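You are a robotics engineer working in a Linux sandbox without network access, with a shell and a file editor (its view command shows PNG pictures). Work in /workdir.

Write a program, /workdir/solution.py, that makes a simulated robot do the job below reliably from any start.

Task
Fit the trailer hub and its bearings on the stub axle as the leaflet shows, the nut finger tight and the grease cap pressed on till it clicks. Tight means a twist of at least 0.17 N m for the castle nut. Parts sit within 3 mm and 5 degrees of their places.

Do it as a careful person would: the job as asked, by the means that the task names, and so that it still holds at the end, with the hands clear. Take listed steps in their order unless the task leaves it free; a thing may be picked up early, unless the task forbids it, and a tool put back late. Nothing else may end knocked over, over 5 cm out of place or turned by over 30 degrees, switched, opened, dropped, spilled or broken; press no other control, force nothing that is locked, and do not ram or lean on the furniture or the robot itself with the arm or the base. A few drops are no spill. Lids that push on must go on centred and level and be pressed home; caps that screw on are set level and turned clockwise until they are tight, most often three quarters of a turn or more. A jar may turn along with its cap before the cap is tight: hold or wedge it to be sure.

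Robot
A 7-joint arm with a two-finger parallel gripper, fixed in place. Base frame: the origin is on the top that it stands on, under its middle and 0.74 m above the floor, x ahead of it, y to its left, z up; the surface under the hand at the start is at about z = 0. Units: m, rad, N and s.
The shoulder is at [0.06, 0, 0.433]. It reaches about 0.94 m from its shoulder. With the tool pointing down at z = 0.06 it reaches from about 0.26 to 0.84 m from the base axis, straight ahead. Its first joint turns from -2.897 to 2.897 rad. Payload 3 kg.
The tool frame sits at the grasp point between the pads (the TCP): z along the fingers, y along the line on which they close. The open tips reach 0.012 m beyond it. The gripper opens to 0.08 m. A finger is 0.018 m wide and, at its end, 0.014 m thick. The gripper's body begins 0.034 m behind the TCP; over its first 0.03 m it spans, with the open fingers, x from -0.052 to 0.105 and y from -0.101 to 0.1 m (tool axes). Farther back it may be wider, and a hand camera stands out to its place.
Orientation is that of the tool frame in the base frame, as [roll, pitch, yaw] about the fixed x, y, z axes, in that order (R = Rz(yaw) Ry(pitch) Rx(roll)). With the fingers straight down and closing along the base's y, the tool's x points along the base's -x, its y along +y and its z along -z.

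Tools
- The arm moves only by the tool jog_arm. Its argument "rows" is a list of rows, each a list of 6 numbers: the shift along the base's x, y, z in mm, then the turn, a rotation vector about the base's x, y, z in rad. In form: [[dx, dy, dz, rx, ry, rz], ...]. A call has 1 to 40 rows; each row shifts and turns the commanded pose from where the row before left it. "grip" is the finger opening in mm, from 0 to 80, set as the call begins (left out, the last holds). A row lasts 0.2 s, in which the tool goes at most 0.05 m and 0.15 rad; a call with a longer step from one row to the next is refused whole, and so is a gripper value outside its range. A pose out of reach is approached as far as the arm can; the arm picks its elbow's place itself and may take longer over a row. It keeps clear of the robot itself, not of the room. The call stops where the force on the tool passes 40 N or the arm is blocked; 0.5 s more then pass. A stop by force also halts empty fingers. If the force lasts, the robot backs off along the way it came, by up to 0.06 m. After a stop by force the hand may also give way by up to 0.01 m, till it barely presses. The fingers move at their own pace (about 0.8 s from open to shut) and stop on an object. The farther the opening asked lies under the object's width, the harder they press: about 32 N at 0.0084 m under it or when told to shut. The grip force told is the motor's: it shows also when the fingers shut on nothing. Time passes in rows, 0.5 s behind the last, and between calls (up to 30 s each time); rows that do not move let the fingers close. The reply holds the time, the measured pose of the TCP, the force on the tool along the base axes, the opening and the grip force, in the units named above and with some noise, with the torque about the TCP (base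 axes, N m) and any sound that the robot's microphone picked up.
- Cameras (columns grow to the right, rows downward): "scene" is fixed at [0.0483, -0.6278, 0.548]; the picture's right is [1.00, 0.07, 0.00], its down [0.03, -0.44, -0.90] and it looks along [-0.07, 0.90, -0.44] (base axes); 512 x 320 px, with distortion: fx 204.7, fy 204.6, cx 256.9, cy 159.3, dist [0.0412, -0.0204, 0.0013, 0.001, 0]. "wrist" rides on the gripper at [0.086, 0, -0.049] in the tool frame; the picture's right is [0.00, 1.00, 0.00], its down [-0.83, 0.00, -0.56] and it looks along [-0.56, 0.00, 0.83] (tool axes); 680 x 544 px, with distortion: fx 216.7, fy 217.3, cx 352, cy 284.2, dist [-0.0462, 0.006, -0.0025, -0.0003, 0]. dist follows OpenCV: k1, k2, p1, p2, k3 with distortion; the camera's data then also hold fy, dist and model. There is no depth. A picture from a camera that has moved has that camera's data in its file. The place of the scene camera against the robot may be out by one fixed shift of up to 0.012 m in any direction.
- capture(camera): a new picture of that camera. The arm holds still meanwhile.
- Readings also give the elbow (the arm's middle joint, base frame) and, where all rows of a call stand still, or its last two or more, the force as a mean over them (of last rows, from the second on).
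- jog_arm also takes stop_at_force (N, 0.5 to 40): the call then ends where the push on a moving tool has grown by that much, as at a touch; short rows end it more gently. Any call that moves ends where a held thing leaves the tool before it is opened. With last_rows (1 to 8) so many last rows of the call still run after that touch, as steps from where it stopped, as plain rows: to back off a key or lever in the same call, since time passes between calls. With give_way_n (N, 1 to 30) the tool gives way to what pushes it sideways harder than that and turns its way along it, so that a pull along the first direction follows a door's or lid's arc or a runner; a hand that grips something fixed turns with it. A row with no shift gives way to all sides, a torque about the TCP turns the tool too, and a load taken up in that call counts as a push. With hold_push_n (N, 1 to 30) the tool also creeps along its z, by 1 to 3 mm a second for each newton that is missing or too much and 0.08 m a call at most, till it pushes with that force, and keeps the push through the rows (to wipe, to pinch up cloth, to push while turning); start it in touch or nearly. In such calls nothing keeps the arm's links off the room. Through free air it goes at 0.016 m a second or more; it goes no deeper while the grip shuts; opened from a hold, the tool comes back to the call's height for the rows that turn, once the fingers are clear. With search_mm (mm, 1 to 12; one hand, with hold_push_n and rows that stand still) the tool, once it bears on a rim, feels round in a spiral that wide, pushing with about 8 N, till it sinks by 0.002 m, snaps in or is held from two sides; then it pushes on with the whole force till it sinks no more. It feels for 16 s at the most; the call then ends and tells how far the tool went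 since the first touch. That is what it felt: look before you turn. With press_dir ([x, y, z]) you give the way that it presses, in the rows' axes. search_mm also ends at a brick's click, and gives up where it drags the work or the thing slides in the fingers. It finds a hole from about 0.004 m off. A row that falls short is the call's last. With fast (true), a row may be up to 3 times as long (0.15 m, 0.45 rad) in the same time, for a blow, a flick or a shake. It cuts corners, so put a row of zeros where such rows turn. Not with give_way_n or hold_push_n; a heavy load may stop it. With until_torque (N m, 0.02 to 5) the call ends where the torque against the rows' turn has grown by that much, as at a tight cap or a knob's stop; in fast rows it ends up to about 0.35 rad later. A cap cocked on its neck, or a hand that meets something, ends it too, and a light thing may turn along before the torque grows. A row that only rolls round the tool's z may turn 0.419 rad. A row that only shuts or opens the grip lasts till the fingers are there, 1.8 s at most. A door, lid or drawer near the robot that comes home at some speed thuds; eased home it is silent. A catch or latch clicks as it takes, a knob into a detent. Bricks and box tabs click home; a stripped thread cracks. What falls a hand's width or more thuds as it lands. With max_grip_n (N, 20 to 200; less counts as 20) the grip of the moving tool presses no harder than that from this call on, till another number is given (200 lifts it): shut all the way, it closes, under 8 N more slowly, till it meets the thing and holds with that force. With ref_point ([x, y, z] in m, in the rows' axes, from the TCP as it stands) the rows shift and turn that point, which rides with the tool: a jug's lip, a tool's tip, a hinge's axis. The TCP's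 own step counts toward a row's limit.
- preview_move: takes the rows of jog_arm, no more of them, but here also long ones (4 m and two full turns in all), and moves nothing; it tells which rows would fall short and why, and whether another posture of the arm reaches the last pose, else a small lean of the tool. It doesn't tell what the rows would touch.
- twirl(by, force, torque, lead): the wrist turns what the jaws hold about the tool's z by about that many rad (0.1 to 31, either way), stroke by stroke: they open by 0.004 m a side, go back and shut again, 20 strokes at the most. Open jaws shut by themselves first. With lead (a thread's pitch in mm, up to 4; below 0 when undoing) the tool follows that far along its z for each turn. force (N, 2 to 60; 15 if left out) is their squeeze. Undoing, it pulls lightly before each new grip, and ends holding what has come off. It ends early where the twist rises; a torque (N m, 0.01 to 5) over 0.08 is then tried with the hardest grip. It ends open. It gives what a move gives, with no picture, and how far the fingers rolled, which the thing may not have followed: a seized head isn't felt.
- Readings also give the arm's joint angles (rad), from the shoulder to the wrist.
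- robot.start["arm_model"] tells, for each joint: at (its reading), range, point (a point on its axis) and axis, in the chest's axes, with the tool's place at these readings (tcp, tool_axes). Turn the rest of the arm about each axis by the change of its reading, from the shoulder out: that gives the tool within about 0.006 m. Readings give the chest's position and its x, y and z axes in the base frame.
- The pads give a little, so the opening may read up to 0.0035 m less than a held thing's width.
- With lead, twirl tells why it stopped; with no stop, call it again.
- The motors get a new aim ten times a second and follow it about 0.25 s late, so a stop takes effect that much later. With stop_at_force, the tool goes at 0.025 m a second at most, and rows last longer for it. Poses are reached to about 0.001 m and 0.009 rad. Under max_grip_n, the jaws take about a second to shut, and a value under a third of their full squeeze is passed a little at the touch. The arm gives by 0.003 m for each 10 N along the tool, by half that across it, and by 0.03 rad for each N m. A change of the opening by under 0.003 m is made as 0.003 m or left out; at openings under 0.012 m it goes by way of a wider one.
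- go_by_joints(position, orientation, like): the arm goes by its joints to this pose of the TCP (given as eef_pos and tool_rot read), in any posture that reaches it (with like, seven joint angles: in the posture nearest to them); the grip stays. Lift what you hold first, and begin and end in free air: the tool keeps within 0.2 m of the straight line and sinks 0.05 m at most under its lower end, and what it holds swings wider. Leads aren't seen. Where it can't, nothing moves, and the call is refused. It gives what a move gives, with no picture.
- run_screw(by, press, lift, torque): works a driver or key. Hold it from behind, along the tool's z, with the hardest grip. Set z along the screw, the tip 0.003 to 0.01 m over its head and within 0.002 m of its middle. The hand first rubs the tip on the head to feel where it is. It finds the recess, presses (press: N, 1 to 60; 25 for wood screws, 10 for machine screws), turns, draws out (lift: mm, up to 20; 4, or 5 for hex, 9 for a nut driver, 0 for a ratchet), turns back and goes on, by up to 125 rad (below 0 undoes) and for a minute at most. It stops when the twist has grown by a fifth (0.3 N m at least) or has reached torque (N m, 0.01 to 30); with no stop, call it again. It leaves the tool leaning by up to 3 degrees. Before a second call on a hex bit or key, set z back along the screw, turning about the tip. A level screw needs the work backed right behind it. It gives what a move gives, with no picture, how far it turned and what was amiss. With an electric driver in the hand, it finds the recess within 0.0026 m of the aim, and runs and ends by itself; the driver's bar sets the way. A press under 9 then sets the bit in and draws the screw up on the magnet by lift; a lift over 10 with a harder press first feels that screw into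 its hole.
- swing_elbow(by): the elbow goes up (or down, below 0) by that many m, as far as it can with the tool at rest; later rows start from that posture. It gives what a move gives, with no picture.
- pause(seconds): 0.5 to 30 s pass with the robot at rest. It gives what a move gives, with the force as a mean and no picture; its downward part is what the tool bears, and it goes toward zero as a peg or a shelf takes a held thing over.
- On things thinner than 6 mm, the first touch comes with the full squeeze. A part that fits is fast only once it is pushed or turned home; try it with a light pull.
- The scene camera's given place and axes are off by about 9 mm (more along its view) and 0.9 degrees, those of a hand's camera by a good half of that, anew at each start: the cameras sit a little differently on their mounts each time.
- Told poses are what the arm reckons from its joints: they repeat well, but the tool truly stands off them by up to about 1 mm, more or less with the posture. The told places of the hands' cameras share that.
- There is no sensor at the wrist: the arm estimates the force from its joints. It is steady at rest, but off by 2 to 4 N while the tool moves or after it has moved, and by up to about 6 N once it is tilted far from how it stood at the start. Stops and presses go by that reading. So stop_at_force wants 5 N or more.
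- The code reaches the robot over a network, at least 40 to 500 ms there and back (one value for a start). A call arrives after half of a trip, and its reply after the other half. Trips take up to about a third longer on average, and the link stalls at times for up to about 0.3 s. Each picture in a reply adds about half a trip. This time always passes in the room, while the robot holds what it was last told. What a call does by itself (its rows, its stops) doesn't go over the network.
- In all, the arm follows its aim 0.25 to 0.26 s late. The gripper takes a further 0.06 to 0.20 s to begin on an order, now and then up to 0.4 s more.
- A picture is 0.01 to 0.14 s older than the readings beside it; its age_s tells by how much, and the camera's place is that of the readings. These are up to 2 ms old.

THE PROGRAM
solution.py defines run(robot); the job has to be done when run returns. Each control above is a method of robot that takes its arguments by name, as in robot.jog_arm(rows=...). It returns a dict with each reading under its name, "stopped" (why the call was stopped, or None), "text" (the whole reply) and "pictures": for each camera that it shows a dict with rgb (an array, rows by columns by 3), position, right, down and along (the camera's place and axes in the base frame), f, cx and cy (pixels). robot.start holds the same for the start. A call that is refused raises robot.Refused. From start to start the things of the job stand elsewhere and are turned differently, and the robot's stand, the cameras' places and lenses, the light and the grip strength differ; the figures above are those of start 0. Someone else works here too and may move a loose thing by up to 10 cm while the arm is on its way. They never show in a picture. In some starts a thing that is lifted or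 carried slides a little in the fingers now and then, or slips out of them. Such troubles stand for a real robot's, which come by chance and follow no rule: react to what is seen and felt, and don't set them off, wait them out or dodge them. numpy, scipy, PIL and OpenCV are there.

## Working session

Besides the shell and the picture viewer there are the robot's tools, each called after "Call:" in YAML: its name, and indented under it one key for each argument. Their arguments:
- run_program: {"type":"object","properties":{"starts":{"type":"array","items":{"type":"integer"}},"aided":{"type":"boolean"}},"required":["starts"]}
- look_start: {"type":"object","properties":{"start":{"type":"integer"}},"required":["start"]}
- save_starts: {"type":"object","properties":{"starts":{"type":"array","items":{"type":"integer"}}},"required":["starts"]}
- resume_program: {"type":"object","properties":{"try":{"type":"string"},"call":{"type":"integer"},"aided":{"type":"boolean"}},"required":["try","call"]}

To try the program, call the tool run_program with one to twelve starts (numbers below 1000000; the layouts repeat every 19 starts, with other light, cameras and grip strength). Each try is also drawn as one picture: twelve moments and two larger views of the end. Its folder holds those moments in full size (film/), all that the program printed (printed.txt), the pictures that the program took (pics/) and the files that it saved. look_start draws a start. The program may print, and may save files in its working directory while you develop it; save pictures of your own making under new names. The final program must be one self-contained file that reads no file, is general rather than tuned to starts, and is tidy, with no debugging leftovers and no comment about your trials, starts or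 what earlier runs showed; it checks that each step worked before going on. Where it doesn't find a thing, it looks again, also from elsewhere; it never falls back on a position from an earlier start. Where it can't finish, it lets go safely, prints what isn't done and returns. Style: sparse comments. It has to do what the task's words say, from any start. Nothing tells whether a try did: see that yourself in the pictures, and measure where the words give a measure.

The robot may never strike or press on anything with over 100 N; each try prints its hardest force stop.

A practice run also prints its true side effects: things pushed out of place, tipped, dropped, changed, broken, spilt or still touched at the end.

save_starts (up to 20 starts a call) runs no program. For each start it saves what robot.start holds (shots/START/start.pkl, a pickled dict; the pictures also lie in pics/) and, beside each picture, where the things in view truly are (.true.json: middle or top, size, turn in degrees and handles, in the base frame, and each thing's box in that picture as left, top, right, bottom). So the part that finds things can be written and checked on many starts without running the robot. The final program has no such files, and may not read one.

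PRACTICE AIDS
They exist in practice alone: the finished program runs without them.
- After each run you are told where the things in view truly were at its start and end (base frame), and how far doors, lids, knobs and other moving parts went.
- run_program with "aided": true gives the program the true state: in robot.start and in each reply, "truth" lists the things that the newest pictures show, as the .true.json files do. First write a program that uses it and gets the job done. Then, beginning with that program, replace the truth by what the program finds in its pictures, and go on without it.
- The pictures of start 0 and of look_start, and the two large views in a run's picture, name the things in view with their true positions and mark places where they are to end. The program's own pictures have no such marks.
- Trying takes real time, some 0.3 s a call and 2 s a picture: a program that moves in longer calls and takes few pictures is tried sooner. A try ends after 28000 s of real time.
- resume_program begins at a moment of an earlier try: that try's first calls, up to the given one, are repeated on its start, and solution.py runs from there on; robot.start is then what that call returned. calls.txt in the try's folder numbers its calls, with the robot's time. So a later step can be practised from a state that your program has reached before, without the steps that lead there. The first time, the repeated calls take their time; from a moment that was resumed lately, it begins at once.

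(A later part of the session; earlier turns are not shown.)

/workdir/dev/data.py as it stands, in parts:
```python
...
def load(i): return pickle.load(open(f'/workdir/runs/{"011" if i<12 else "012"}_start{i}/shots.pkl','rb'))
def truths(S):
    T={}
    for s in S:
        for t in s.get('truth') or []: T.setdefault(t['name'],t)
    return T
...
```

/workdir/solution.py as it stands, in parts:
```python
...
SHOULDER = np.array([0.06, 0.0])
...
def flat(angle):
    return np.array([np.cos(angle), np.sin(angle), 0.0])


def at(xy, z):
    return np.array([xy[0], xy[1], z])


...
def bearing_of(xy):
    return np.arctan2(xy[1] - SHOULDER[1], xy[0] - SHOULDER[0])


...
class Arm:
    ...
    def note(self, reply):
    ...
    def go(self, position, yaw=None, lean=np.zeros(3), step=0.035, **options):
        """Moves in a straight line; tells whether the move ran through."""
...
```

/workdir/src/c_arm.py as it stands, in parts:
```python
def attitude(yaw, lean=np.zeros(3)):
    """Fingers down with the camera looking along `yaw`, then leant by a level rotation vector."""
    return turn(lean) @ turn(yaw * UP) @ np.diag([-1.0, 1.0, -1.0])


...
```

```bash
cd /workdir; cat dev/aided1.py; cat runs/013_start5/log.txt | cut -c1-220 | tail -80
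```

```text
import pickle
from collections import namedtuple
Part = namedtuple('Part', 'name radius height width grasp')
Sighting = namedtuple('Sighting', 'xy top angle')
SEAL = Part('hub oil seal', 0.024, 0.009, 0.048, -0.0042)
LARGE = Part('large taper bearing', 0.0225, 0.016, 0.0445, 0.0028)
HUB = Part('trailer hub', 0.06, 0.06, 0.052, 0.008)
SMALL = Part('small taper bearing', 0.019, 0.014, 0.038, 0.0008)
WASHER = Part('thrust washer', 0.017, 0.004, 0.034, -0.006)
NUT = Part('castle nut', 0.014, 0.015, 0.024, 0.0018)
CAP = Part('grease cap', 0.026, 0.036, 0.052, 0.011)
PARTS = [SEAL, LARGE, HUB, SMALL, WASHER, NUT, CAP]
SHOTS = []

class Job:
    def __init__(self, robot):
        self.robot = robot; self.arm = Arm(robot); self.done = []
    def look(self, tag, part=None):
        arm = self.arm
        r = self.robot.capture(camera='wrist'); p = dict(r['pictures']['wrist'])
        p.update(tag=tag, part=part and part.name, p=arm.position, R=arm.rotation, truth=r.get('truth'), width=arm.width, mount=arm.mount, axle=getattr(self, 'axle', None)); SHOTS.append(p)
        self.truth = {t['name']: t for t in r['truth']}
        if hasattr(self, 'room'):
            for q in PARTS:
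                if q.name in self.truth and q not in self.done:
                    t = self.truth[q.name]; self.room.parts[q] = Sighting(np.array(t['centre'][:2]), t['foot_top_z'][1], np.radians(t['yaw']))
        if part and tag not in ('hover', 'close'):
            t = self.truth.get(part.name)
            self.log(tag, t and (((np.array(t['centre']) - arm.position) @ arm.rotation * 1000).round(0).tolist() if tag in ('held', 'lifted', 'over', 'low') else t['foot_top_z'], t['tilt']), arm.width)
        return View(p, arm.mount)
    def log(self, *a):
        print(*a, file=open('log.txt', 'a'))
    def survey(self):
        arm = self.arm
        found = [f for f in (find_plate(View(self.robot.start['pictures'][c])) for c in ('wrist', 'scene')) if f is not None]
        plate = found[0]
        ahead = bearing_of(plate)
        arm.go(at(arm.position, 0.35)); arm.go(at(plate, 0.35), ahead - 1.5)
        views = []
        for offset in (-1.5, 0, 1.5, 3.0):
            arm.go(at(plate, 0.28) + 0.06 * flat(ahead), ahead + offset); views.append(self.look('survey'))
        plate = [f for f in map(find_plate, views) if f is not None][0]
        plate, arm.mount, _ = calibrate(views, plate, arm.mount)
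        for offset in (3.0, 1.5, 0, -1.5):
            arm.go(at(plate, 0.15), ahead + offset); views.append(self.look('calib'))
        plate, arm.mount, miss = calibrate(views, plate, arm.mount)
        self.log('calib', plate.round(4), (arm.mount * 1000).round(1), miss)
        self.axle = plate[:2]
        self.room = Room(self.axle, views[:4]); self.room.plate_turn = plate[2]
        for s in SHOTS:
            for t in s['truth']:
                for q in PARTS:
                    if q.name == t['name']: self.room.parts[q] = Sighting(np.array(t['centre'][:2]), t['foot_top_z'][1], np.radians(t['yaw']))
        self.room.free(self.room.parts[HUB].xy, 0.1)
    def plan(self, part, seen):
        arm = self.arm
        z = max(seen.top - part.grasp, 0.0132)
        hand = hand_points(part.width + 0.018)
        headings = {HUB: seen.angle + np.arange(4) * np.pi / 2, NUT: seen.angle + np.pi / 2 + np.arange(6) * np.pi / 3}.get(part, np.arange(36) * np.pi / 18)
        options = []
        for heading in headings:
            yaw = wrist_yaw(heading, seen.xy)
            if yaw is None: continue
            for pitch in (0, 0.17, -0.17, 0.35, -0.35):
                lean = lean_toward(yaw, pitch); R = attitude(yaw, lean); p = at(seen.xy, z + 0.009 * abs(np.sin(pitch)))
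                wrist = p - 0.21 * R[:, 2] - 0.088 * flat(bearing_of(p)) - at(SHOULDER, 0.433)
                if np.linalg.norm(wrist) > 0.70: continue
                gap = self.room.clearance(p + hand @ R.T, but=part)
                options.append((400 * max(0, 0.008 - gap) + 30 * max(0, 0.03 - gap) + 10 * abs(pitch) + 0.08 * abs(yaw - arm.yaw), gap, p, yaw, lean))
        for k, (cost, gap, p, yaw, lean) in enumerate(sorted(options, key=lambda o: o[0])[:40]):
            if arm.reaches([(at(p, 0.17), yaw, lean), (p, yaw, lean)]):
                self.log('plan', part.name, k, round(gap, 3), round(yaw - bearing_of(p), 2), lean.round(2)); return p, yaw, lean
        raise Trouble('no plan')
    def fine(self, p, yaw, lean=np.zeros(3)):
        for k in range(3):
            self.arm.go(p, yaw, lean)
            if np.linalg.norm((self.arm.position - p)[:2]) < 0.0005: break
    def pick(self, part):
        arm = self.arm
        for attempt in range(5):
            arm.go(at(arm.position, max(0.17, arm.position[2])), None, arm.lean)
            seen = self.room.parts[part]; p, yaw, lean = self.plan(part, seen)
            arm.go(at(p, 0.17), yaw, lean, grip=1000 * (part.width + 0.018)); self.look('hover', part)
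            if np.linalg.norm(self.room.parts[part].xy - seen.xy) > 0.004: self.log('MOVED'); continue
            self.fine(at(p, seen.top + 0.03), yaw, lean); self.look('close', part)
            if np.linalg.norm(self.room.parts[part].xy - seen.xy) > 0.004: self.log('MOVED late'); continue
            if not arm.go(p, yaw, lean, step=0.006, stop_at_force=8): self.log('touch', arm.position - p)
            arm.grip(0.043 if part is SEAL else 0, max_grip_n=20 if part is CAP else 35)
            self.look('held', part)
            if np.linalg.norm(lean):
                spot = seen.xy - 0.1 * flat(bearing_of(p))[:2]
                spots = [seen.xy + d * flat(a)[:2] for d in (0.06, 0.1, 0.14) for a in np.arange(12) * np.pi / 6]
                spots = [s for s in spots if 0.3 < np.linalg.norm(s - SHOULDER) < 0.72]
                spot = max(spots, key=lambda s: self.room.clearance(at(s, p[2]) + hand_points(0.06) @ arm.rotation.T, but=part))
                arm.go(p + 0.05 * UP, yaw, lean); arm.go(at(spot, p[2] + 0.05), yaw, lean); arm.go(at(spot, p[2] - 0.001), yaw, lean, step=0.004, stop_at_force=6)
                arm.grip(part.width + 0.018); arm.go(at(spot, 0.1), yaw, lean); self.look('moved', part); continue
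            arm.go(at(p, p[2] + 0.04), yaw, step=0.015); self.look('lifted', part)
            return p[2] - seen.top + part.height
        raise Trouble('pick')
    def fit(self, part, lowest):
        arm = self.arm
        for attempt in range(3):
            hang = self.pick(part)
            over = AXLE_TOP + hang + (0.012 if part is CAP else 0.008)
            over = max(over, 0.135)
            yaw = np.clip(arm.yaw, bearing_of(self.axle) - 1.6, bearing_of(self.axle) + 3.2)
            arm.go(at(arm.position, over + 0.01), step=0.025); arm.go(at(self.axle, over + 0.01), yaw, step=0.025)
            self.fine(at(self.axle, over), yaw); self.look('over', part)
            t = self.truth.get(part.name)
            if t is None or t['centre'][2] < 0.1 or arm.width < 0.015:
                self.log('LOST'); arm.grip(0.06); arm.go(at(self.axle, 0.28), bearing_of(self.room.parts[part].xy - self.axle + SHOULDER)); self.look('lost', part); continue
            break
        self.done.append(part); self.room.parts.pop(part, None)
        ok = arm.go(at(self.axle, lowest), yaw, step=0.003, stop_at_force=8)
        self.log('lowered', ok, arm.position[2], arm.reply['wrist_force']); self.look('low', part)
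        if part is NUT:
            for k in range(5):
                r = arm.note(self.robot.twirl(by=20, force=15, torque=0.25, lead=1.5)); self.log('twirl', r['stopped'], r['fingers rolled'], r['strokes'], arm.position[2]); self.look('twirled', part)
                if r['stopped']: break
        arm.grip(part.width + 0.014)
        arm.go(at(self.axle, 0.16), np.clip(arm.yaw, bearing_of(self.axle) - 1.6, bearing_of(self.axle) + 3.2)); self.look('placed', part)
    def press_seal(self):
        arm = self.arm; options = []
        hand = hand_points(0.033)
        for heading in np.arange(36) * np.pi / 18:
            yaw = wrist_yaw(heading + np.pi, self.axle)
            if yaw is None or abs(wrap(heading - bearing_of(self.axle))) < 1.1: continue
            lean = lean_toward(heading, np.radians(55)); R = attitude(yaw, lean)
            p = at(self.axle, 0.043) - R @ [-0.009, 0, 0.012]
            gap = self.room.clearance(p + hand @ R.T, axle=False)
            options.append((400 * max(0, 0.01 - gap) + 30 * max(0, 0.04 - gap) + 0.03 * abs(yaw - arm.yaw), gap, p, yaw, lean))
        for k, (cost, gap, p, yaw, lean) in enumerate(sorted(options, key=lambda o: o[0])):
            if arm.reaches([(at(p, 0.18), yaw, np.zeros(3)), (at(p, 0.18), yaw, lean), (p - 0.01 * UP, yaw, lean)]): break
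        else: raise Trouble('no press plan')
        self.log('press plan', k, round(gap, 3), round(yaw - bearing_of(p), 2))
        arm.go(at(p, 0.18), yaw, grip=33); arm.go(at(p, 0.18), yaw, lean); self.fine(at(p, 0.14), yaw, lean); self.log(arm.reply['joint angles'])
        ok = arm.go(p + 0.014 * UP, yaw, lean, step=0.006, stop_at_force=10); self.fine(p + 0.013 * UP, yaw, lean)
        arm.jog([[0, 0, -1, 0, 0, 0]] * 32, stop_at_force=30); self.log('pressed', ok, ((arm.position - p) * 1000).round(1), arm.reply['stopped'] is not None, arm.sounds)
        arm.go(at(p, 0.18), yaw, lean, step=0.02); arm.go(at(self.axle, 0.16), yaw); self.look('pressed', SEAL)
    def run(self):
        arm = self.arm
        self.survey()
        self.fit(SEAL, 0.081); self.press_seal()
        self.fit(LARGE, 0.081); self.fit(HUB, 0.079); self.room.hub_fitted = True
        self.fit(SMALL, 0.1); self.fit(WASHER, 0.1); self.fit(NUT, 0.11); self.fit(CAP, 0.105)
        arm.grip(0.02); arm.go(at(self.axle, 0.146)); arm.jog([[0, 0, -1, 0, 0, 0]] * 30, stop_at_force=32); self.log('cap', arm.position[2], arm.sounds)
        arm.go(at(self.axle, 0.18)); self.look('pressed', CAP)

def run(robot):
    try: Job(robot).run()
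    finally: pickle.dump(SHOTS, open('shots.pkl', 'wb'))
calib [0.4138 0.082  0.7774] [-5.5  1.4  5.   9.6  2.8 -6.5] 0.2187076951003447
plan hub oil seal 0 0.039 -1.83 [-0. -0.  0.]
held ([-1.0, -0.0, 9.0], 0) 0.0437
lifted ([-1.0, -1.0, 48.0], 0) 0.043
over ([235.0, 137.0, 130.0], 0) 0.043
LOST
lost ([0.0, 0.009], 0) 0.0598
plan hub oil seal 0 0.033 0.79 [0. 0. 0.]
held ([0.0, -0.0, 9.0], 0) 0.0413
lifted ([0.0, -0.0, 10.0], 0) 0.0423
over ([1.0, 0.0, 11.0], 0) 0.042
lowered True 0.0821 [-0.1, 1.2, 2.1]
low ([-0.0, -0.0, 11.0], 0) 0.0458
placed ([0.033, 0.056], 12) 0.0616
press plan 0 0.041 2.03
[2.049, 1.143, -0.918, 2.796, 0.461, 0.101, -1.485]
pressed True [ 0.5 -0.6  0.1] True []
pressed ([0.034, 0.043], 0) 0.0329
plan large taper bearing 0 0.027 1.51 [0. 0. 0.]
held ([0.0, 0.0, 5.0], 0) 0.043
lifted ([-0.0, -0.0, 6.0], 0) 0.043
over ([0.0, 1.0, 6.0], 4) 0.0427
lowered True 0.0806 [1.9, 0.9, 0.6]
low ([-0.0, 0.0, 7.0], 4) 0.0427
placed ([0.044, 0.06], 0) 0.0584
plan trailer hub 7 0.072 3.19 [-0.05 -0.16 -0.  ]
held ([-28.0, 76.0, 120.0], 0) 0.0
moved ([0.0, 0.06], 0) 0.07
plan trailer hub 3 0.069 -1.53 [-0.  0.  0.]
held ([0.0, -0.0, 21.0], 0) 0.0518
lifted ([-0.0, 0.0, 21.0], 0) 0.0518
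over ([1.0, -0.0, 22.0], 0) 0.0518
lowered False 0.0867 [0.8, 0.4, -4.5]
low ([1.0, 0.0, 22.0], 0) 0.0518
placed ([0.035, 0.095], 0) 0.0658
plan small taper bearing 0 0.032 -1.86 [-0. -0.  0.]
held ([0.0, -0.0, 7.0], 0) 0.0367
lifted ([1.0, -1.0, 8.0], 1) 0.0367
over ([1.0, -0.0, 7.0], 1) 0.0367
lowered False 0.1074 [0.2, -0.7, 2.6]
low ([0.0, 0.0, 6.0], 4) 0.0367
placed ([0.087, 0.106], 7) 0.0518
```

```bash
cd /workdir; cat runs/013_start20/log.txt | cut -c1-200; ls runs/013_start5; tail -60 runs/013_start5/calls.txt | cut -c1-220
```

```text
calib [0.5195 0.1864 0.7869] [ 1.  -5.  -4.1  1.3 -5.8  1.4] 0.29553219689178006
plan hub oil seal 0 0.074 -1.79 [-0. -0.  0.]
held ([1.0, 0.0, 8.0], 0) 0.0432
lifted ([1.0, 0.0, 11.0], 0) 0.0432
over ([175.0, 155.0, 129.0], 0) 0.0429
LOST
lost ([0.0, 0.009], 0) 0.06
plan hub oil seal 0 0.031 0.71 [ 0. -0.  0.]
held ([0.0, 0.0, 9.0], 0) 0.0435
lifted ([-1.0, 0.0, 10.0], 1) 0.0432
over ([-1.0, 0.0, 11.0], 0) 0.0432
lowered True 0.0797 [0.2, 2.5, 0.6]
low ([-0.0, -1.0, 11.0], 0) 0.047
placed ([0.041, 0.051], 1) 0.0618
press plan 0 0.04 1.53
[1.239, 0.728, -0.588, 2.145, -0.668, 0.883, -0.646]
pressed True [ 1.  -0.9 -0.4] True ['thud']
pressed ([0.034, 0.043], 0) 0.0328
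plan large taper bearing 0 0.022 1.17 [0. 0. 0.]
held ([-0.0, -0.0, 5.0], 0) 0.0438
lifted ([0.0, -0.0, 4.0], 1) 0.0438
over ([-105.0, 19.0, 128.0], 0) 0.0
LOST
lost ([0.0, 0.016], 0) 0.0597
plan large taper bearing 0 0.018 -1.47 [-0. -0.  0.]
held ([-1.0, 0.0, 5.0], 0) 0.0438
lifted ([-0.0, -0.0, 4.0], 1) 0.0438
over ([102.0, 32.0, 127.0], 0) 0.0
LOST
lost ([0.0, 0.016], 0) 0.06
plan large taper bearing 0 0.019 -1.47 [-0. -0.  0.]
held ([-0.0, 0.0, 6.0], 0) 0.0435
lifted ([-0.0, 0.0, 6.0], 0) 0.0435
over ([-0.0, 0.0, 6.0], 0) 0.0435
lowered True 0.081 [0.5, 0.9, -0.4]
low ([-0.0, 0.0, 6.0], 0) 0.0435
placed ([0.044, 0.06], 0) 0.0583
plan trailer hub 0 0.048 -1.2 [-0. -0.  0.]
held ([0.0, 0.0, 23.0], 0) 0.0519
lifted ([1.0, -0.0, 23.0], 0) 0.0519
over ([0.0, 0.0, 23.0], 0) 0.0519
lowered False 0.0874 [-1.3, 0.1, -4.2]
low ([1.0, -0.0, 22.0], 0) 0.0519
placed ([0.035, 0.095], 0) 0.0658
plan small taper bearing 0 0.01 3.39 [-0.  0.  0.]
held ([-1.0, -0.0, 6.0], 0) 0.0368
lifted ([-0.0, 0.0, 6.0], 0) 0.0368
over ([-1.0, -0.0, 7.0], 0) 0.0368
lowered False 0.1069 [-0.7, 3.0, 3.0]
low ([-1.0, -0.0, 6.0], 1) 0.0368
placed ([0.091, 0.106], 1) 0.0519
plan thrust washer 0 0.045 3.25 [-0.  0.  0.]
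held ([0.0, 0.0, 8.0], 0) 0.0322
lifted ([0.0, 0.0, 7.0], 0) 0.0322
over ([-0.0, 0.0, 8.0], 1) 0.0319
lowered False 0.1135 [-0.9, 0.6, 0.5]
low ([-0.0, 0.0, 8.0], 1) 0.0319
placed ([0.101, 0.106], 1) 0.0481
plan castle nut 0 0.022 2.92 [ 0.04 -0.35 -0.  ]
held ([-3.0, -0.0, 8.0], 0) 0.0232
moved ([0.0, 0.015], 0) 0.0423
plan castle nut 0 0.076 2.77 [-0.  0.  0.]
touch [-0.0003  0.0006  0.0049]
held ([0.0, 0.0, 10.0], 0) 0.0232
lifted ([-1.0, 0.0, 10.0], 0) 0.0232
over ([-1.0, -0.0, 11.0], 0) 0.0232
lowered False 0.1291 [-1.7, 0.7, 0.3]
low ([1.0, 0.0, 11.0], 0) 0.0232
twirl None 20.001 7 0.1238
twirled ([0.106, 0.121], 0) 0.0374
twirl None 16.755 6 0.1204
twirled ([0.102, 0.117], 0) 0.0374
twirl the twist at the wrist rose to the torque asked for 0.541 2 0.1196
twirled ([0.102, 0.117], 0) 0.0374
placed ([0.102, 0.117], 0) 0.0374
plan grease cap 0 0.01 -1.53 [-0. -0.  0.]
held ([-0.0, 1.0, 7.0], 0) 0.0499
lifted ([0.0, 1.0, 7.0], 0) 0.0499
over ([0.0, -0.0, 7.0], 0) 0.0499
lowered False 0.1132 [-0.6, -1.2, 1.6]
low ([-0.0, 0.0, 7.0], 0) 0.0499
placed ([0.088, 0.124], 0) 0.0658
cap 0.1353 ['thud', 'thud', 'thud', 'snap']
pressed ([0.087, 0.123], 0) 0.0209
calls.txt
film
film.png
log.txt
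pics
printed.txt
shots.pkl
solution.py
141 223.3 s preview_move
142 225.4 s jog_arm
143 225.8 s capture
144 227.8 s jog_arm
145 228.2 s capture
146 230.4 s jog_arm
147 232.7 s jog_arm
148 233.1 s capture
149 234.9 s jog_arm
150 235.3 s capture
151 237.4 s jog_arm
152 239.9 s jog_arm
153 241.1 s jog_arm
154 241.5 s capture
155 244.9 s jog_arm
156 245.3 s capture
157 247.1 s jog_arm
158 248.6 s jog_arm
159 249.0 s capture
160 250.4 s jog_arm
161 250.9 s preview_move
162 251.2 s preview_move
163 251.6 s preview_move
164 252.0 s preview_move
165 252.4 s preview_move
166 252.7 s preview_move
167 253.1 s preview_move
168 253.5 s preview_move
169 253.8 s preview_move
170 254.2 s preview_move
171 254.6 s preview_move
172 254.9 s preview_move
173 255.3 s preview_move
174 255.7 s preview_move
175 256.1 s preview_move
176 256.4 s preview_move
177 256.8 s preview_move
178 257.2 s preview_move
179 257.5 s preview_move
180 257.9 s preview_move
181 258.3 s preview_move
182 258.7 s preview_move
183 259.0 s preview_move
184 259.4 s preview_move
185 259.8 s preview_move
186 260.1 s preview_move
187 260.5 s preview_move
188 260.9 s preview_move
189 261.3 s preview_move
190 261.7 s preview_move
191 262.0 s preview_move
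192 262.4 s preview_move
193 262.8 s preview_move
194 263.2 s preview_move
195 263.5 s preview_move
196 263.9 s preview_move
197 264.3 s preview_move
198 264.7 s preview_move
199 265.1 s preview_move
200 265.4 s preview_move
```

```bash
cd /workdir; cat runs/013_start5/printed.txt | tail -20 | cut -c1-400; cat runs/013_start20/printed.txt | tail | cut -c1-600; sed -n 85,135p runs/013_start5/calls.txt | tr '\n' ';'; python3 - <<'E'
import pickle, numpy as np
S=pickle.load(open('runs/013_start5/shots.pkl','rb'))
from scipy.spatial.transform import Rotation as R
for s in S:
    print(s['tag'], s['part'], s['p'].round(3), R.from_matrix(s['R']).as_euler('xyz').round(2), s['width'])
for t in S[1]['truth']: print(t['name'], t['centre'], t.get('yaw'))
E
```

```text
Traceback (most recent call last):
  File "solution.py", line 495, in run
    try: Job(robot).run()
         ~~~~~~~~~~~~~~^^
  File "solution.py", line 490, in run
    self.fit(SMALL, 0.1); self.fit(WASHER, 0.1); self.fit(NUT, 0.11); self.fit(CAP, 0.105)
                          ~~~~~~~~^^^^^^^^^^^^^
  File "solution.py", line 448, in fit
    hang = self.pick(part)
  File "solution.py", line 427, in pick
    seen = self.room.parts[part]; p, yaw, lean = self.plan(part, seen)
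                                                 ~~~~~~~~~^^^^^^^^^^^^
  File "solution.py", line 418, in plan
    raise Trouble('no plan')
<run_path>.Trouble: no plan
85 147.1 s jog_arm;86 147.5 s capture;87 149.3 s jog_arm;88 151.0 s jog_arm;89 151.4 s capture;90 152.9 s jog_arm;91 153.2 s preview_move;92 153.6 s preview_move;93 154.0 s preview_move;94 154.3 s preview_move;95 154.7 s preview_move;96 155.1 s preview_move;97 155.4 s preview_move;98 155.8 s preview_move;99 158.3 s jog_arm;100 158.7 s capture;101 160.0 s jog_arm;102 161.0 s jog_arm;103 162.1 s jog_arm;104 162.5 s capture;105 165.5 s jog_arm;106 168.8 s jog_arm;107 169.2 s capture;108 170.4 s jog_arm;109 171.9 s jog_arm;110 173.3 s jog_arm;111 175.4 s jog_arm;112 176.5 s jog_arm;113 176.9 s capture;114 178.3 s jog_arm;115 178.7 s preview_move;116 179.1 s preview_move;117 179.4 s preview_move;118 179.8 s preview_move;119 184.5 s jog_arm;120 184.8 s capture;121 189.9 s jog_arm;122 191.2 s jog_arm;123 191.6 s capture;124 194.2 s jog_arm;125 196.2 s jog_arm;126 196.6 s capture;127 198.5 s jog_arm;128 198.8 s capture;129 202.6 s jog_arm;130 205.5 s jog_arm;131 206.8 s jog_arm;132 208.1 s jog_arm;133 209.3 s jog_arm;134 209.7 s capture;135 217.1 s jog_arm;survey None [0.466 0.105 0.28 ] [-3.14  0.    1.89] 0.0801
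survey None [0.466 0.105 0.28 ] [-3.14  0.   -2.88] 0.0801
survey None [0.466 0.105 0.28 ] [-3.14 -0.   -1.39] 0.0801
survey None [0.466 0.105 0.28 ] [3.14 0.   0.12] 0.0801
calib None [0.414 0.082 0.15 ] [-3.14  0.    0.11] 0.0801
calib None [0.414 0.082 0.15 ] [ 3.14  0.   -1.39] 0.0801
calib None [0.414 0.082 0.15 ] [-3.14 -0.   -2.89] 0.0801
calib None [0.414 0.082 0.15 ] [3.14 0.01 1.89] 0.0801
hover hub oil seal [0.415 0.355 0.17 ] [-3.14 -0.    2.09] 0.0661
close hub oil seal [0.415 0.355 0.038] [3.14 0.   2.09] 0.0661
held hub oil seal [0.415 0.355 0.014] [3.14 0.   2.09] 0.0437
lifted hub oil seal [0.415 0.355 0.053] [3.14 0.   2.09] 0.043
over hub oil seal [0.414 0.082 0.135] [3.14 0.   2.09] 0.043
lost hub oil seal [0.414 0.082 0.28 ] [-3.14  0.01 -1.58] 0.0598
hover hub oil seal [0.415 0.354 0.17 ] [ 3.14 -0.   -1.57] 0.0658
close hub oil seal [0.415 0.354 0.039] [ 3.14 -0.   -1.57] 0.0658
held hub oil seal [0.415 0.354 0.014] [ 3.14 -0.   -1.57] 0.0413
lifted hub oil seal [0.415 0.354 0.02 ] [ 3.14 -0.   -1.57] 0.0423
over hub oil seal [0.413 0.082 0.135] [ 3.14  0.   -1.57] 0.042
low hub oil seal [0.414 0.083 0.082] [ 3.14  0.   -1.57] 0.0458
placed hub oil seal [0.414 0.082 0.16 ] [-3.14 -0.   -1.57] 0.0616
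pressed hub oil seal [0.414 0.082 0.161] [-3.14 -0.   -0.87] 0.0329
hover large taper bearing [0.634 0.252 0.17 ] [-3.14 -0.   -1.22] 0.0626
close large taper bearing [0.634 0.252 0.046] [ 3.14  0.   -1.22] 0.0626
held large taper bearing [0.634 0.252 0.013] [ 3.14  0.   -1.22] 0.043
lifted large taper bearing [0.634 0.253 0.053] [ 3.14  0.   -1.22] 0.043
over large taper bearing [0.414 0.082 0.135] [ 3.14 -0.01 -1.22] 0.0427
low large taper bearing [0.414 0.082 0.081] [ 3.14  0.   -1.22] 0.0427
placed large taper bearing [0.414 0.082 0.16 ] [ 3.14  0.   -1.22] 0.0584
hover trailer hub [ 0.313 -0.015  0.17 ] [-3.1  -0.1  -0.66] 0.0696
close trailer hub [ 0.314 -0.015  0.17 ] [-3.1  -0.1  -0.66] 0.0696
held trailer hub [ 0.308 -0.022  0.154] [-3.12 -0.11 -0.62] 0.0
moved trailer hub [ 0.336 -0.052  0.116] [-3.13 -0.15 -0.43] 0.07
hover trailer hub [ 0.296 -0.061  0.16 ] [-3.08  0.05 -2.66] 0.07
close trailer hub [ 0.254 -0.073  0.09 ] [-3.14 -0.    1.26] 0.07
held trailer hub [ 0.254 -0.073  0.052] [ 3.14 -0.    1.26] 0.0518
lifted trailer hub [ 0.253 -0.073  0.092] [-3.14  0.    1.26] 0.0518
over trailer hub [0.413 0.082 0.174] [ 3.14 -0.    1.77] 0.0518
low trailer hub [0.414 0.081 0.087] [ 3.14 -0.    1.77] 0.0518
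placed trailer hub [0.414 0.082 0.16 ] [3.14 0.   1.77] 0.0658
hover small taper bearing [0.384 0.238 0.17 ] [-3.14 -0.    1.92] 0.0563
close small taper bearing [0.384 0.238 0.043] [-3.14 -0.    1.92] 0.0563
held small taper bearing [0.384 0.238 0.014] [-3.14  0.01  1.92] 0.0367
lifted small taper bearing [0.384 0.238 0.054] [ 3.14 -0.    1.92] 0.0367
over small taper bearing [0.414 0.082 0.136] [ 3.14 -0.    1.92] 0.0367
low small taper bearing [0.414 0.082 0.107] [ 3.14 -0.    1.92] 0.0367
placed small taper bearing [0.414 0.082 0.16 ] [-3.14  0.    1.91] 0.0518
hub oil seal [0.415, 0.355, 0.005] 108.0
large taper bearing [0.634, 0.252, 0.008] 124.0
trailer hub [0.254, -0.073, 0.03] -108.0
small taper bearing [0.384, 0.238, 0.007] -163.0
thrust washer [0.6, 0.175, 0.018] -135.0
castle nut [0.443, -0.03, 0.008] -67.0
grease cap [0.52, 0.126, 0.018] 150.0
hub leaflet [0.598, -0.133, 0.133] -149.0
```

View /workdir/runs/013_start5/film.png

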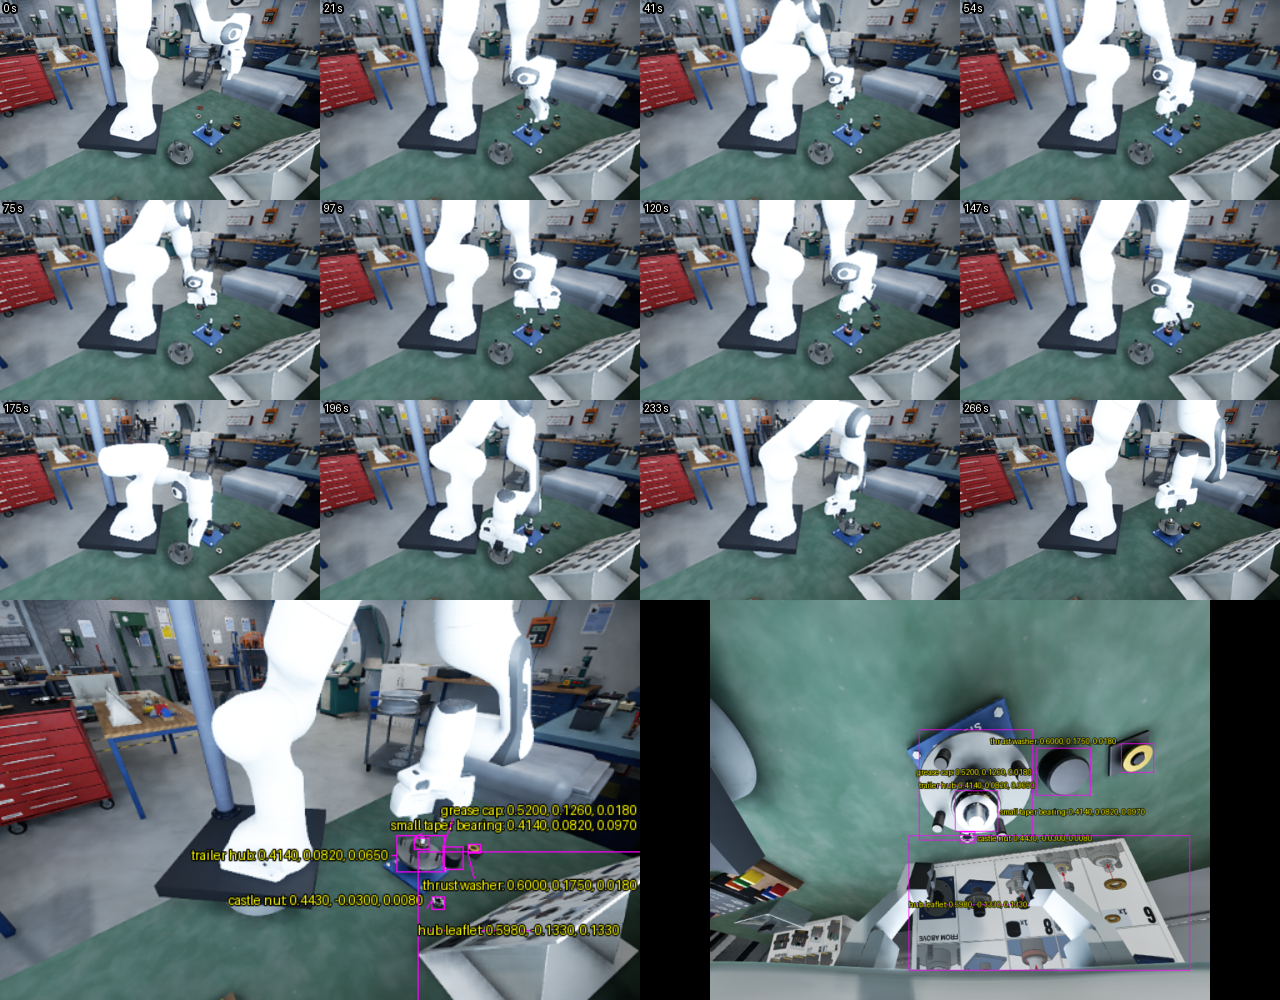

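```bash
cd /workdir; python3 - <<'E'
import pickle, numpy as np, glob
s=pickle.load(open(sorted(glob.glob('shots/*/start.pkl'))[0],'rb'))
print(s.keys())
m=s['arm_model']
print(m)
print(s['text'][:1500])
E
cat dev/lib0.py | head -30; cat dev/data.py dev/sheet.py
```

```text
dict_keys(['stopped', 'text', 't', 'eef_pos', 'tool_rot', 'wrist_force', 'torque', 'grip_width', 'gripper_force', 'joint angles', 'elbow', 'chest position', 'chest axes', 'pictures', 'arm_model'])
{'at': [0.03019, -0.25115, -0.31503, 2.43264, -0.09512, 0.95103, -0.22044], 'range': [[-2.86234, 2.86234], [-1.72788, 1.72788], [-2.86234, 2.86234], [0.10472, 3.03687], [-2.86234, 2.86234], [-0.57596, 3.12414], [-3.64774, 2.07694]], 'point': [[0.06, 0.0, 0.0], [0.06, 0.0, 0.0], [-0.0185, -0.0024, 0.3061], [0.0582, -0.0256, 0.3256], [0.408, -0.112, 0.1692], [0.408, -0.112, 0.1692], [0.4938, -0.1312, 0.0621]], 'axis': [[0.0, 0.0, 1.0], [-0.0301, 0.9995, 0.0], [-0.2484, -0.0075, 0.9686], [0.2713, 0.9594, 0.077], [0.7939, -0.1778, -0.5814], [0.2183, 0.9759, -0.0004], [-0.0008, -0.0002, -1.0]], 'slides': [False, False, False, False, False, False, False], 'tcp': [0.4937, -0.1312, -0.0379], 'tool_axes': [[-1.0, -0.0004, 0.0008], [-0.0004, 1.0, -0.0002], [-0.0008, -0.0002, -1.0]]}
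t: 0.0
eef_pos: [0.4937, -0.1314, 0.3951]
tool_rot: [-3.141, 0.0, -3.142]
wrist_force: [0.0, 0.0, 0.0]
torque: [0.0, 0.0, 0.0]
grip_width: 0.0799
gripper_force: 0.1
joint angles: [0.03, -0.251, -0.314, 2.433, -0.096, 0.951, -0.22]
elbow: [0.0581, -0.026, 0.7591]
chest position: [0.0002, -0.0001, 0.4332]
chest axes: [[1.0, -0.0002, 0.0], [0.0002, 1.0, 0.0], [0.0, 0.0, 1.0]]
import numpy as np, cv2, pickle, os, time
from scipy.spatial.transform import Rotation as Rot

def down(yaw, pitch=0.0):
    """Fingers down; the camera looks along the heading yaw. pitch>0 leans the fingers ahead."""
    return Rot.from_euler('z', yaw).as_matrix() @ Rot.from_euler('y', -pitch).as_matrix() @ np.diag([-1.0, 1.0, -1.0])

class Arm:
    def __init__(s, robot):
        s.r = robot; s.last = robot.start; s.n = 0; s.shots = []
    @property
    def p(s): return np.array(s.last['eef_pos'], float)
    @property
    def R(s): return Rot.from_euler('xyz', s.last['tool_rot']).as_matrix()
    def call(s, name, **kw):
        s.last = getattr(s.r, name)(**kw); s.n += 1
        return s.last
    def jog(s, rows, **kw):
        return s.call('jog_arm', rows=[[float(v) for v in r] for r in rows], **kw)
    def go(s, p=None, R=None, step=0.04, astep=0.14, tail=0, **kw):
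        d = np.zeros(3) if p is None else np.asarray(p) - s.p
        w = np.zeros(3) if R is None else Rot.from_matrix(R @ s.R.T).as_rotvec()
        n = max(1, int(np.ceil(max(np.linalg.norm(d) / step, np.linalg.norm(w) / astep))))
        rows = [list(d * 1000 / n) + list(w / n)] * n + [[0] * 6] * tail
        while rows:
            r = s.jog(rows[:40], **kw); rows = rows[40:]
            if r['stopped']: break
        return r
    def shot(s, tag='', cam='wrist'):
        r = s.r.capture(camera=cam); s.n += 1
import pickle,glob,sys,numpy as np,cv2
sys.path.insert(0,'/workdir/dev')
from sheet import sheet
def bgr(a): return np.ascontiguousarray(a[...,::-1])
def load(i): return pickle.load(open(f'/workdir/runs/{"011" if i<12 else "012"}_start{i}/shots.pkl','rb'))
def truths(S):
    T={}
    for s in S:
        for t in s.get('truth') or []: T.setdefault(t['name'],t)
    return T
def src(*names):
    g={}
    code=''.join(open(f).read() for f in sorted(glob.glob('/workdir/src/*.py')))
    exec(compile(code,'src','exec'),g); return {k:v for k,v in g.items() if not k.startswith('__')}
import sys,cv2,numpy as np
def sheet(files,out,cols=3,scale=1.0,labels=None):
    ims=[cv2.imread(f) if isinstance(f,str) else f for f in files]
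    ims=[cv2.resize(i,None,fx=scale,fy=scale,interpolation=cv2.INTER_AREA if scale<1 else cv2.INTER_CUBIC) for i in ims]
    h=max(i.shape[0] for i in ims);w=max(i.shape[1] for i in ims)
    rows=(len(ims)+cols-1)//cols
    S=np.zeros((rows*h,cols*w,3),np.uint8)
    for k,i in enumerate(ims):
        r,c=divmod(k,cols);S[r*h:r*h+i.shape[0],c*w:c*w+i.shape[1]]=i
        if labels: cv2.putText(S,str(labels[k]),(c*w+3,r*h+14),0,0.45,(0,255,255),1)
    cv2.imwrite(out,S)
if __name__=='__main__':
    sheet(sys.argv[4:],sys.argv[1],int(sys.argv[2]),float(sys.argv[3]),[f.split('/')[-1][:3] for f in sys.argv[4:]])
```

```bash
cd /workdir; cat > dev/e8.py <<'E'

def run(robot):
    arm = Arm(robot)
    def show(tag):
        r = arm.reply
        print(tag, round(r['t'],1), arm.position.round(3), round(arm.yaw,2), r['joint angles'], r['elbow'], r['stopped'])
    show('start')
    print(robot.preview_move(rows=[[186,93,0,0,0,0]])['text'][:600])
    arm.note(robot.swing_elbow(by=0.3)); show('swing'); print(arm.reply['text'][-300:])
    print(robot.preview_move(rows=[[186,93,0,0,0,0]])['text'][:600])
    b = bearing_of(arm.position)
    for off in (-1.5, 0.8, 3.0, -1.5, 0.8):
        arm.go(arm.position, b + off); show('yaw%.1f' % off)
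    arm.note(robot.swing_elbow(by=0.3)); show('swing')
    for xy, off in (((0.26,-0.07), 0.8), ((0.41,0.35), -1), ((0.7,0.2), 2.5), ((0.414,0.08), 0.8)):
        arm.go(at(xy, 0.17), bearing_of(xy) + off); show('move')
    arm.note(robot.swing_elbow(by=0.3)); show('swing')
    arm.note(robot.swing_elbow(by=0.3)); show('swing')
E
cat src/*.py dev/e8.py > solution.py
```

```text
(no output)
```

Call:
resume_program:
  try: "013_start5"
  call: 160

```text
start 5: the program ran to its end; ended at 284 s after 15 calls; force stops 0; side effects: none; picture: runs/014_start5/film.png
truly, at the start (base frame, m): hub oil seal middle [0.415, 0.355, 0.005], turned 108.0 degrees; large taper bearing middle [0.634, 0.252, 0.008], turned 124.0 degrees; trailer hub middle [0.254, -0.073, 0.03], turned -108.0 degrees; small taper bearing middle [0.384, 0.238, 0.007], turned -163.0 degrees; thrust washer middle [0.6, 0.175, 0.018], turned -135.0 degrees; castle nut middle [0.443, -0.03, 0.008], turned -67.0 degrees; grease cap middle [0.52, 0.126, 0.018], turned 150.0 degrees
truly, at the end (base frame, m): trailer hub middle [0.414, 0.082, 0.065], turned -79.0 degrees; small taper bearing middle [0.414, 0.082, 0.097], turned -163.0 degrees; thrust washer middle [0.6, 0.175, 0.018], turned -135.0 degrees; castle nut middle [0.443, -0.03, 0.008], turned -67.0 degrees; grease cap middle [0.52, 0.126, 0.018], turned 150.0 degrees; hub leaflet middle [0.598, -0.133, 0.133], turned -149.0 degrees
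start 250.4 [0.414 0.082 0.169] -1.23 [-0.267, 0.501, 0.637, 2.299, 2.524, -0.515, -1.051] [0.2759, -0.0081, 0.6779] None
would fall short: row 1 (row 1: joint 5, 6 at its end (1 is at the shoulder); short by 0.145 m and 0.0 rad; another posture of the arm reaches the last pose)
swing 252.0 [0.414 0.082 0.17 ] -1.23 [-0.267, 0.501, 0.637, 2.299, 2.524, -0.515, -1.051] [0.2759, -0.0081, 0.6779] None
.34]
grip_width: 0.0518
gripper_force: 0.0
joint angles: [-0.267, 0.501, 0.637, 2.299, 2.524, -0.515, -1.051]
elbow: [0.2759, -0.0081, 0.6779]
out of reach, approached as far as the arm can: row 1
chest position: [-0.0, -0.0002, 0.4331]
chest axes: [[1.0, 0.0, 0.0], [0.0, 1.0, 0.0], [0.0, 0.0, 1.0]]
would fall short: row 1 (row 1: joint 5, 6 at its end (1 is at the shoulder); short by 0.145 m and 0.0 rad; another posture of the arm reaches the last pose)
yaw-1.5 253.6 [0.414 0.082 0.17 ] -1.27 [-0.244, 0.497, 0.618, 2.297, 2.529, -0.515, -1.005] [0.2749, -0.0039, 0.6789] None
yaw0.8 258.3 [0.414 0.082 0.169] 1.03 [-0.426, 0.567, 0.836, 2.334, 2.311, -0.572, -3.103] [0.2819, -0.0342, 0.6699] None
yaw3.0 260.2 [0.413 0.082 0.169] 1.61 [-0.452, 0.569, 0.864, 2.353, 2.274, -0.564, -3.644] [0.2809, -0.037, 0.6703] None
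yaw-1.5 265.8 [0.413 0.082 0.169] -1.27 [-0.176, 0.473, 0.522, 2.292, 2.634, -0.482, -1.117] [0.2718, 0.0041, 0.682] None
yaw0.8 270.5 [0.413 0.082 0.168] 1.03 [-0.436, 0.571, 0.85, 2.342, 2.286, -0.571, -3.072] [0.2819, -0.035, 0.6699] None
swing 271.8 [0.413 0.082 0.168] 1.03 [-0.332, 0.522, 0.724, 2.32, 2.423, -0.529, -3.201] [0.2779, -0.0171, 0.6759] None
move 274.3 [ 0.26 -0.07  0.17] 0.46 [-0.901, 0.185, 0.744, 2.796, 2.608, -0.244, -3.25] [0.177, -0.0581, 0.732] None
move 277.6 [0.383 0.277 0.169] -0.1 [0.504, 0.572, 0.281, 2.03, 2.85, -0.571, -2.056] [0.257, 0.1349, 0.6559] None
move 278.8 [0.396 0.272 0.168] 0.02 [0.475, 0.585, 0.288, 2.009, 2.833, -0.572, -2.19] [0.2629, 0.1309, 0.653] None
move 281.5 [0.414 0.08  0.17 ] 1.03 [-0.305, 0.511, 0.679, 2.306, 2.48, -0.527, -3.266] [0.2759, -0.014, 0.6771] None
swing 283.0 [0.414 0.08  0.17 ] 1.03 [-0.091, 0.459, 0.408, 2.271, 2.747, -0.482, -3.534] [0.27, 0.014, 0.6831] None
swing 284.2 [0.414 0.08  0.17 ] 1.03 [-0.093, 0.459, 0.41, 2.271, 2.747, -0.483, -3.534] [0.27, 0.014, 0.6831] None
```

```bash
cd /workdir
cat > dev/kin.py <<'E'
import pickle, numpy as np, glob
from scipy.spatial.transform import Rotation as Rot
from scipy.optimize import least_squares
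s=pickle.load(open('/workdir/shots/0/start.pkl','rb')); m=s['arm_model']
AT=np.array(m['at']);PT=np.array(m['point'])+s['chest position'];AX=np.array(m['axis']);RNG=np.array(m['range'])
TCP=np.array(m['tcp'])+s['chest position'];TA=np.array(m['tool_axes']).T
def fk(q):
    p,R=TCP.copy(),TA.copy()
    for j in range(6,-1,-1):
        T=Rot.from_rotvec(AX[j]*(q[j]-AT[j])).as_matrix(); p=PT[j]+T@(p-PT[j]); R=T@R
    return p,R
def ik(p,R,q0,w=0.02):
    def f(q):
        a,B=fk(q); return np.r_[(a-p)*10,Rot.from_matrix(B@R.T).as_rotvec(),w*q[2],w*0.3*q[4]]
    r=least_squares(f,np.clip(q0,RNG[:,0]+.01,RNG[:,1]-.01),bounds=(RNG[:,0],RNG[:,1])); return r.x,np.linalg.norm(r.fun[:6])
E
python3 - <<'E'
import sys; sys.path.insert(0,'dev')
from kin import *; from data import *
g=src(); attitude=g['attitude']
for z in (0.014,0.052,0.1,0.17,0.28):
    for r in (0.18,0.21,0.25,0.3,0.35,0.45,0.6,0.75):
        q,e=ik(np.array([.06+r,0,z]),attitude(0.8),np.array([0,0.3,0,2.3,0,.6,-.8]))
        print(z,r,q[[1,2,3,4,5]].round(2),round(e,3),end=' | ')
    print()
cal=pickle.load(open('dev/cal.pkl','rb'))
for i in range(19):
    T=truths(load(i)); pl=cal[i][0]
    print(i,'axle %.2f'%np.hypot(pl[0]-.06,pl[1]),' '.join('%s %.2f'%(n.split()[-1][:3],np.hypot(t['centre'][0]-.06,t['centre'][1])) for n,t in sorted(T.items())))
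E
```

```text
0.014 0.18 [ 0.85 -0.    2.97  0.   -0.58] 0.103 | 0.014 0.21 [ 0.83 -0.    2.93  0.   -0.58] 0.047 | 0.014 0.25 [ 0.8  -0.    2.87  0.   -0.53] 0.0 | 0.014 0.3 [ 0.75 -0.    2.77  0.   -0.37] 0.0 | 0.014 0.35 [ 0.73 -0.    2.65  0.   -0.24] 0.0 | 0.014 0.45 [ 0.76 -0.    2.38 -0.    0.  ] 0.0 | 0.014 0.6 [ 0.94 -0.    1.86 -0.    0.35] 0.0 | 0.014 0.75 [1.34 0.   0.99 0.   0.81] 0.0 | 
0.052 0.18 [ 0.74 -0.42  3.04 -0.54 -0.58] 0.086 | 0.052 0.21 [ 0.68 -0.    3.04  0.   -0.58] 0.003 | 0.052 0.25 [ 0.61  0.2   2.64 -2.27  0.15] 0.0 | 0.052 0.3 [ 0.59 -0.    2.85  0.   -0.29] 0.0 | 0.052 0.35 [ 0.58 -0.    2.72  0.   -0.16] 0.0 | 0.052 0.45 [ 0.64 -0.    2.44 -0.    0.06] 0.0 | 0.052 0.6 [ 0.84 -0.    1.92 -0.    0.39] 0.0 | 0.052 0.75 [1.23 0.   1.1  0.   0.82] 0.0 | 
0.1 0.18 [ 0.38  0.23  2.87 -2.45  0.13] 0.0 | 0.1 0.21 [ 0.39  0.19  2.82 -2.28  0.09] 0.0 | 0.1 0.25 [ 0.39 -0.36  3.04 -0.48 -0.3 ] 0.001 | 0.1 0.3 [ 0.36 -0.    2.93  0.   -0.15] 0.0 | 0.1 0.35 [ 0.39 -0.    2.8   0.   -0.04] 0.0 | 0.1 0.45 [ 0.49 -0.    2.5  -0.    0.15] 0.0 | 0.1 0.6 [ 0.72 -0.    1.97 -0.    0.45] 0.0 | 0.1 0.75 [1.11 0.   1.19 0.   0.85] 0.0 | 
0.17 0.18 [-1.45  1.79  3.04  1.57  1.61] 0.307 | 0.17 0.21 [-1.19  1.74  3.04  1.57  1.27] 0.177 | 0.17 0.25 [ 1.49  1.32  3.04 -1.82  1.47] 0.002 | 0.17 0.3 [ 0.01 -0.    3.02 -0.    0.12] 0.0 | 0.17 0.35 [ 0.09 -0.    2.87 -0.    0.18] 0.0 | 0.17 0.45 [ 0.27 -0.    2.56 -0.    0.32] 0.0 | 0.17 0.6 [0.56 0.   2.02 0.   0.56] 0.0 | 0.17 0.75 [0.97 0.   1.26 0.   0.92] 0.0 | 
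0.28 0.18 [-1.73  1.29  3.04  1.12  1.93] 0.271 | 0.28 0.21 [-1.73  1.3   3.04  1.22  1.85] 0.155 | 0.28 0.25 [-1.67  1.33  3.04  1.34  1.69] 0.003 | 0.28 0.3 [-0.5  -0.    3.02  0.    0.63] 0.0 | 0.28 0.35 [-0.32 -0.    2.87  0.    0.59] 0.0 | 0.28 0.45 [-0.03 -0.    2.56  0.    0.62] 0.0 | 0.28 0.6 [0.34 0.   2.02 0.   0.78] 0.0 | 0.28 0.75 [0.8  0.   1.26 0.   1.08] 0.0 | 
0 axle 0.40 nut 0.46 cap 0.72 lea 0.63 sea 0.30 bea 0.61 bea 0.59 was 0.61 hub 0.27
1 axle 0.50 nut 0.80 cap 0.58 lea 0.73 sea 0.71 bea 0.60 bea 0.62 was 0.70 hub 0.38
2 axle 0.53 nut 0.50 cap 0.69 lea 0.62 sea 0.76 bea 0.58 fus 0.21 bea 0.67 was 0.74 hub 0.34
3 axle 0.34 nut 0.45 cap 0.43 lea 0.54 sea 0.47 bea 0.56 bea 0.51 was 0.55 hub 0.22
4 axle 0.34 nut 0.49 cap 0.54 lea 0.55 sea 0.33 bea 0.49 bea 0.45 was 0.55 hub 0.27
5 axle 0.36 nut 0.38 cap 0.48 lea 0.55 sea 0.50 bea 0.63 bea 0.40 was 0.57 hub 0.21
6 axle 0.39 nut 0.40 cap 0.41 lea 0.63 sea 0.55 bea 0.60 bea 0.56 was 0.60 hub 0.33
7 axle 0.52 nut 0.36 cap 0.47 lea 0.49 sea 0.30 bea 0.41 bea 0.33 was 0.32 hub 0.74
8 axle 0.45 nut 0.38 cap 0.38 lea 0.68 sea 0.71 bea 0.49 bea 0.61 was 0.66 hub 0.25
9 axle 0.39 nut 0.65 cap 0.44 lea 0.65 sea 0.50 bea 0.62 bea 0.53 was 0.60 hub 0.25
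10 axle 0.43 nut 0.35 cap 0.41 lea 0.69 sea 0.56 bea 0.68 bea 0.49 was 0.64 hub 0.33
11 axle 0.39 nut 0.64 cap 0.53 lea 0.58 sea 0.47 bea 0.50 bea 0.61 was 0.60 hub 0.34
12 axle 0.50 nut 0.50 cap 0.38 lea 0.65 sea 0.66 bea 0.56 bea 0.62 was 0.70 hub 0.45
13 axle 0.51 nut 0.78 cap 0.56 lea 0.69 sea 0.67 bea 0.69 bea 0.61 was 0.72 hub 0.34
14 axle 0.39 nut 0.67 cap 0.62 lea 0.50 sea 0.35 bea 0.66 bea 0.52 was 0.60 hub 0.23
15 axle 0.34 nut 0.52 cap 0.48 lea 0.63 sea 0.43 bea 0.50 bea 0.62 was 0.53 hub 0.30
16 axle 0.41 nut 0.54 cap 0.43 lea 0.61 sea 0.64 bea 0.72 bea 0.60 was 0.61 hub 0.23
17 axle 0.50 nut 0.59 cap 0.59 lea 0.72 sea 0.64 bea 0.51 bea 0.51 was 0.70 hub 0.29
18 axle 0.45 nut 0.32 cap 0.33 lea 0.67 sea 0.42 bea 0.73 bea 0.61 was 0.66 hub 0.23
```

```bash
cd /workdir; python3 - <<'E'
import sys; sys.path.insert(0,'dev')
from data import *
for i in (1,):
    for n,t in truths(load(i)).items(): print(n,t['centre'],t['size'])
E
cat > dev/e8.py <<'E'

def run(robot):
    arm = Arm(robot)
    def show(tag):
        r = arm.reply
        print(tag, round(r['t']), arm.position.round(2), np.round(r['joint angles'],2).tolist(), r['stopped'] or '')
    b = 1.15
    def pos(r, z): return at(SHOULDER, z) + r * flat(b)
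    def reset(r, z, off):
        R = attitude(b + off)
        arm.note(robot.go_by_joints(position=pos(r, z).tolist(), orientation=Rotation.from_matrix(R).as_euler('xyz').tolist(), like=[b, 0, 0, 2.5, 0, 0.6, -off])); arm.yaw = b + off; show('reset')
    arm.go(at(arm.position, .35))
    for off in (0.8, -1.0, 2.6, -1.8, 3.3):
        print('off', off)
        reset(0.42, 0.3, off)
        for r, z in ((0.42, .17), (0.3, .17), (0.22, .1), (0.22, .055), (0.22, .17), (0.45, .17)):
            arm.go(pos(r, z), b + off); show('  go')
E
cat src/*.py dev/e8.py > solution.py
```

```text
hub oil seal [0.585, 0.483, 0.005] [0.048, 0.048, 0.009]
large taper bearing [0.566, 0.326, 0.008] [0.045, 0.045, 0.016]
trailer hub [0.439, 0.038, 0.03] [0.12, 0.12, 0.06]
small taper bearing [0.616, 0.265, 0.007] [0.038, 0.038, 0.014]
thrust washer [0.706, 0.281, 0.018] [0.034, 0.034, 0.004]
castle nut [0.813, 0.266, 0.008] [0.024, 0.028, 0.015]
grease cap [0.639, 0.076, 0.018] [0.052, 0.052, 0.036]
hub leaflet [0.793, -0.009, 0.133] [0.42, 0.193, 0.265]
```

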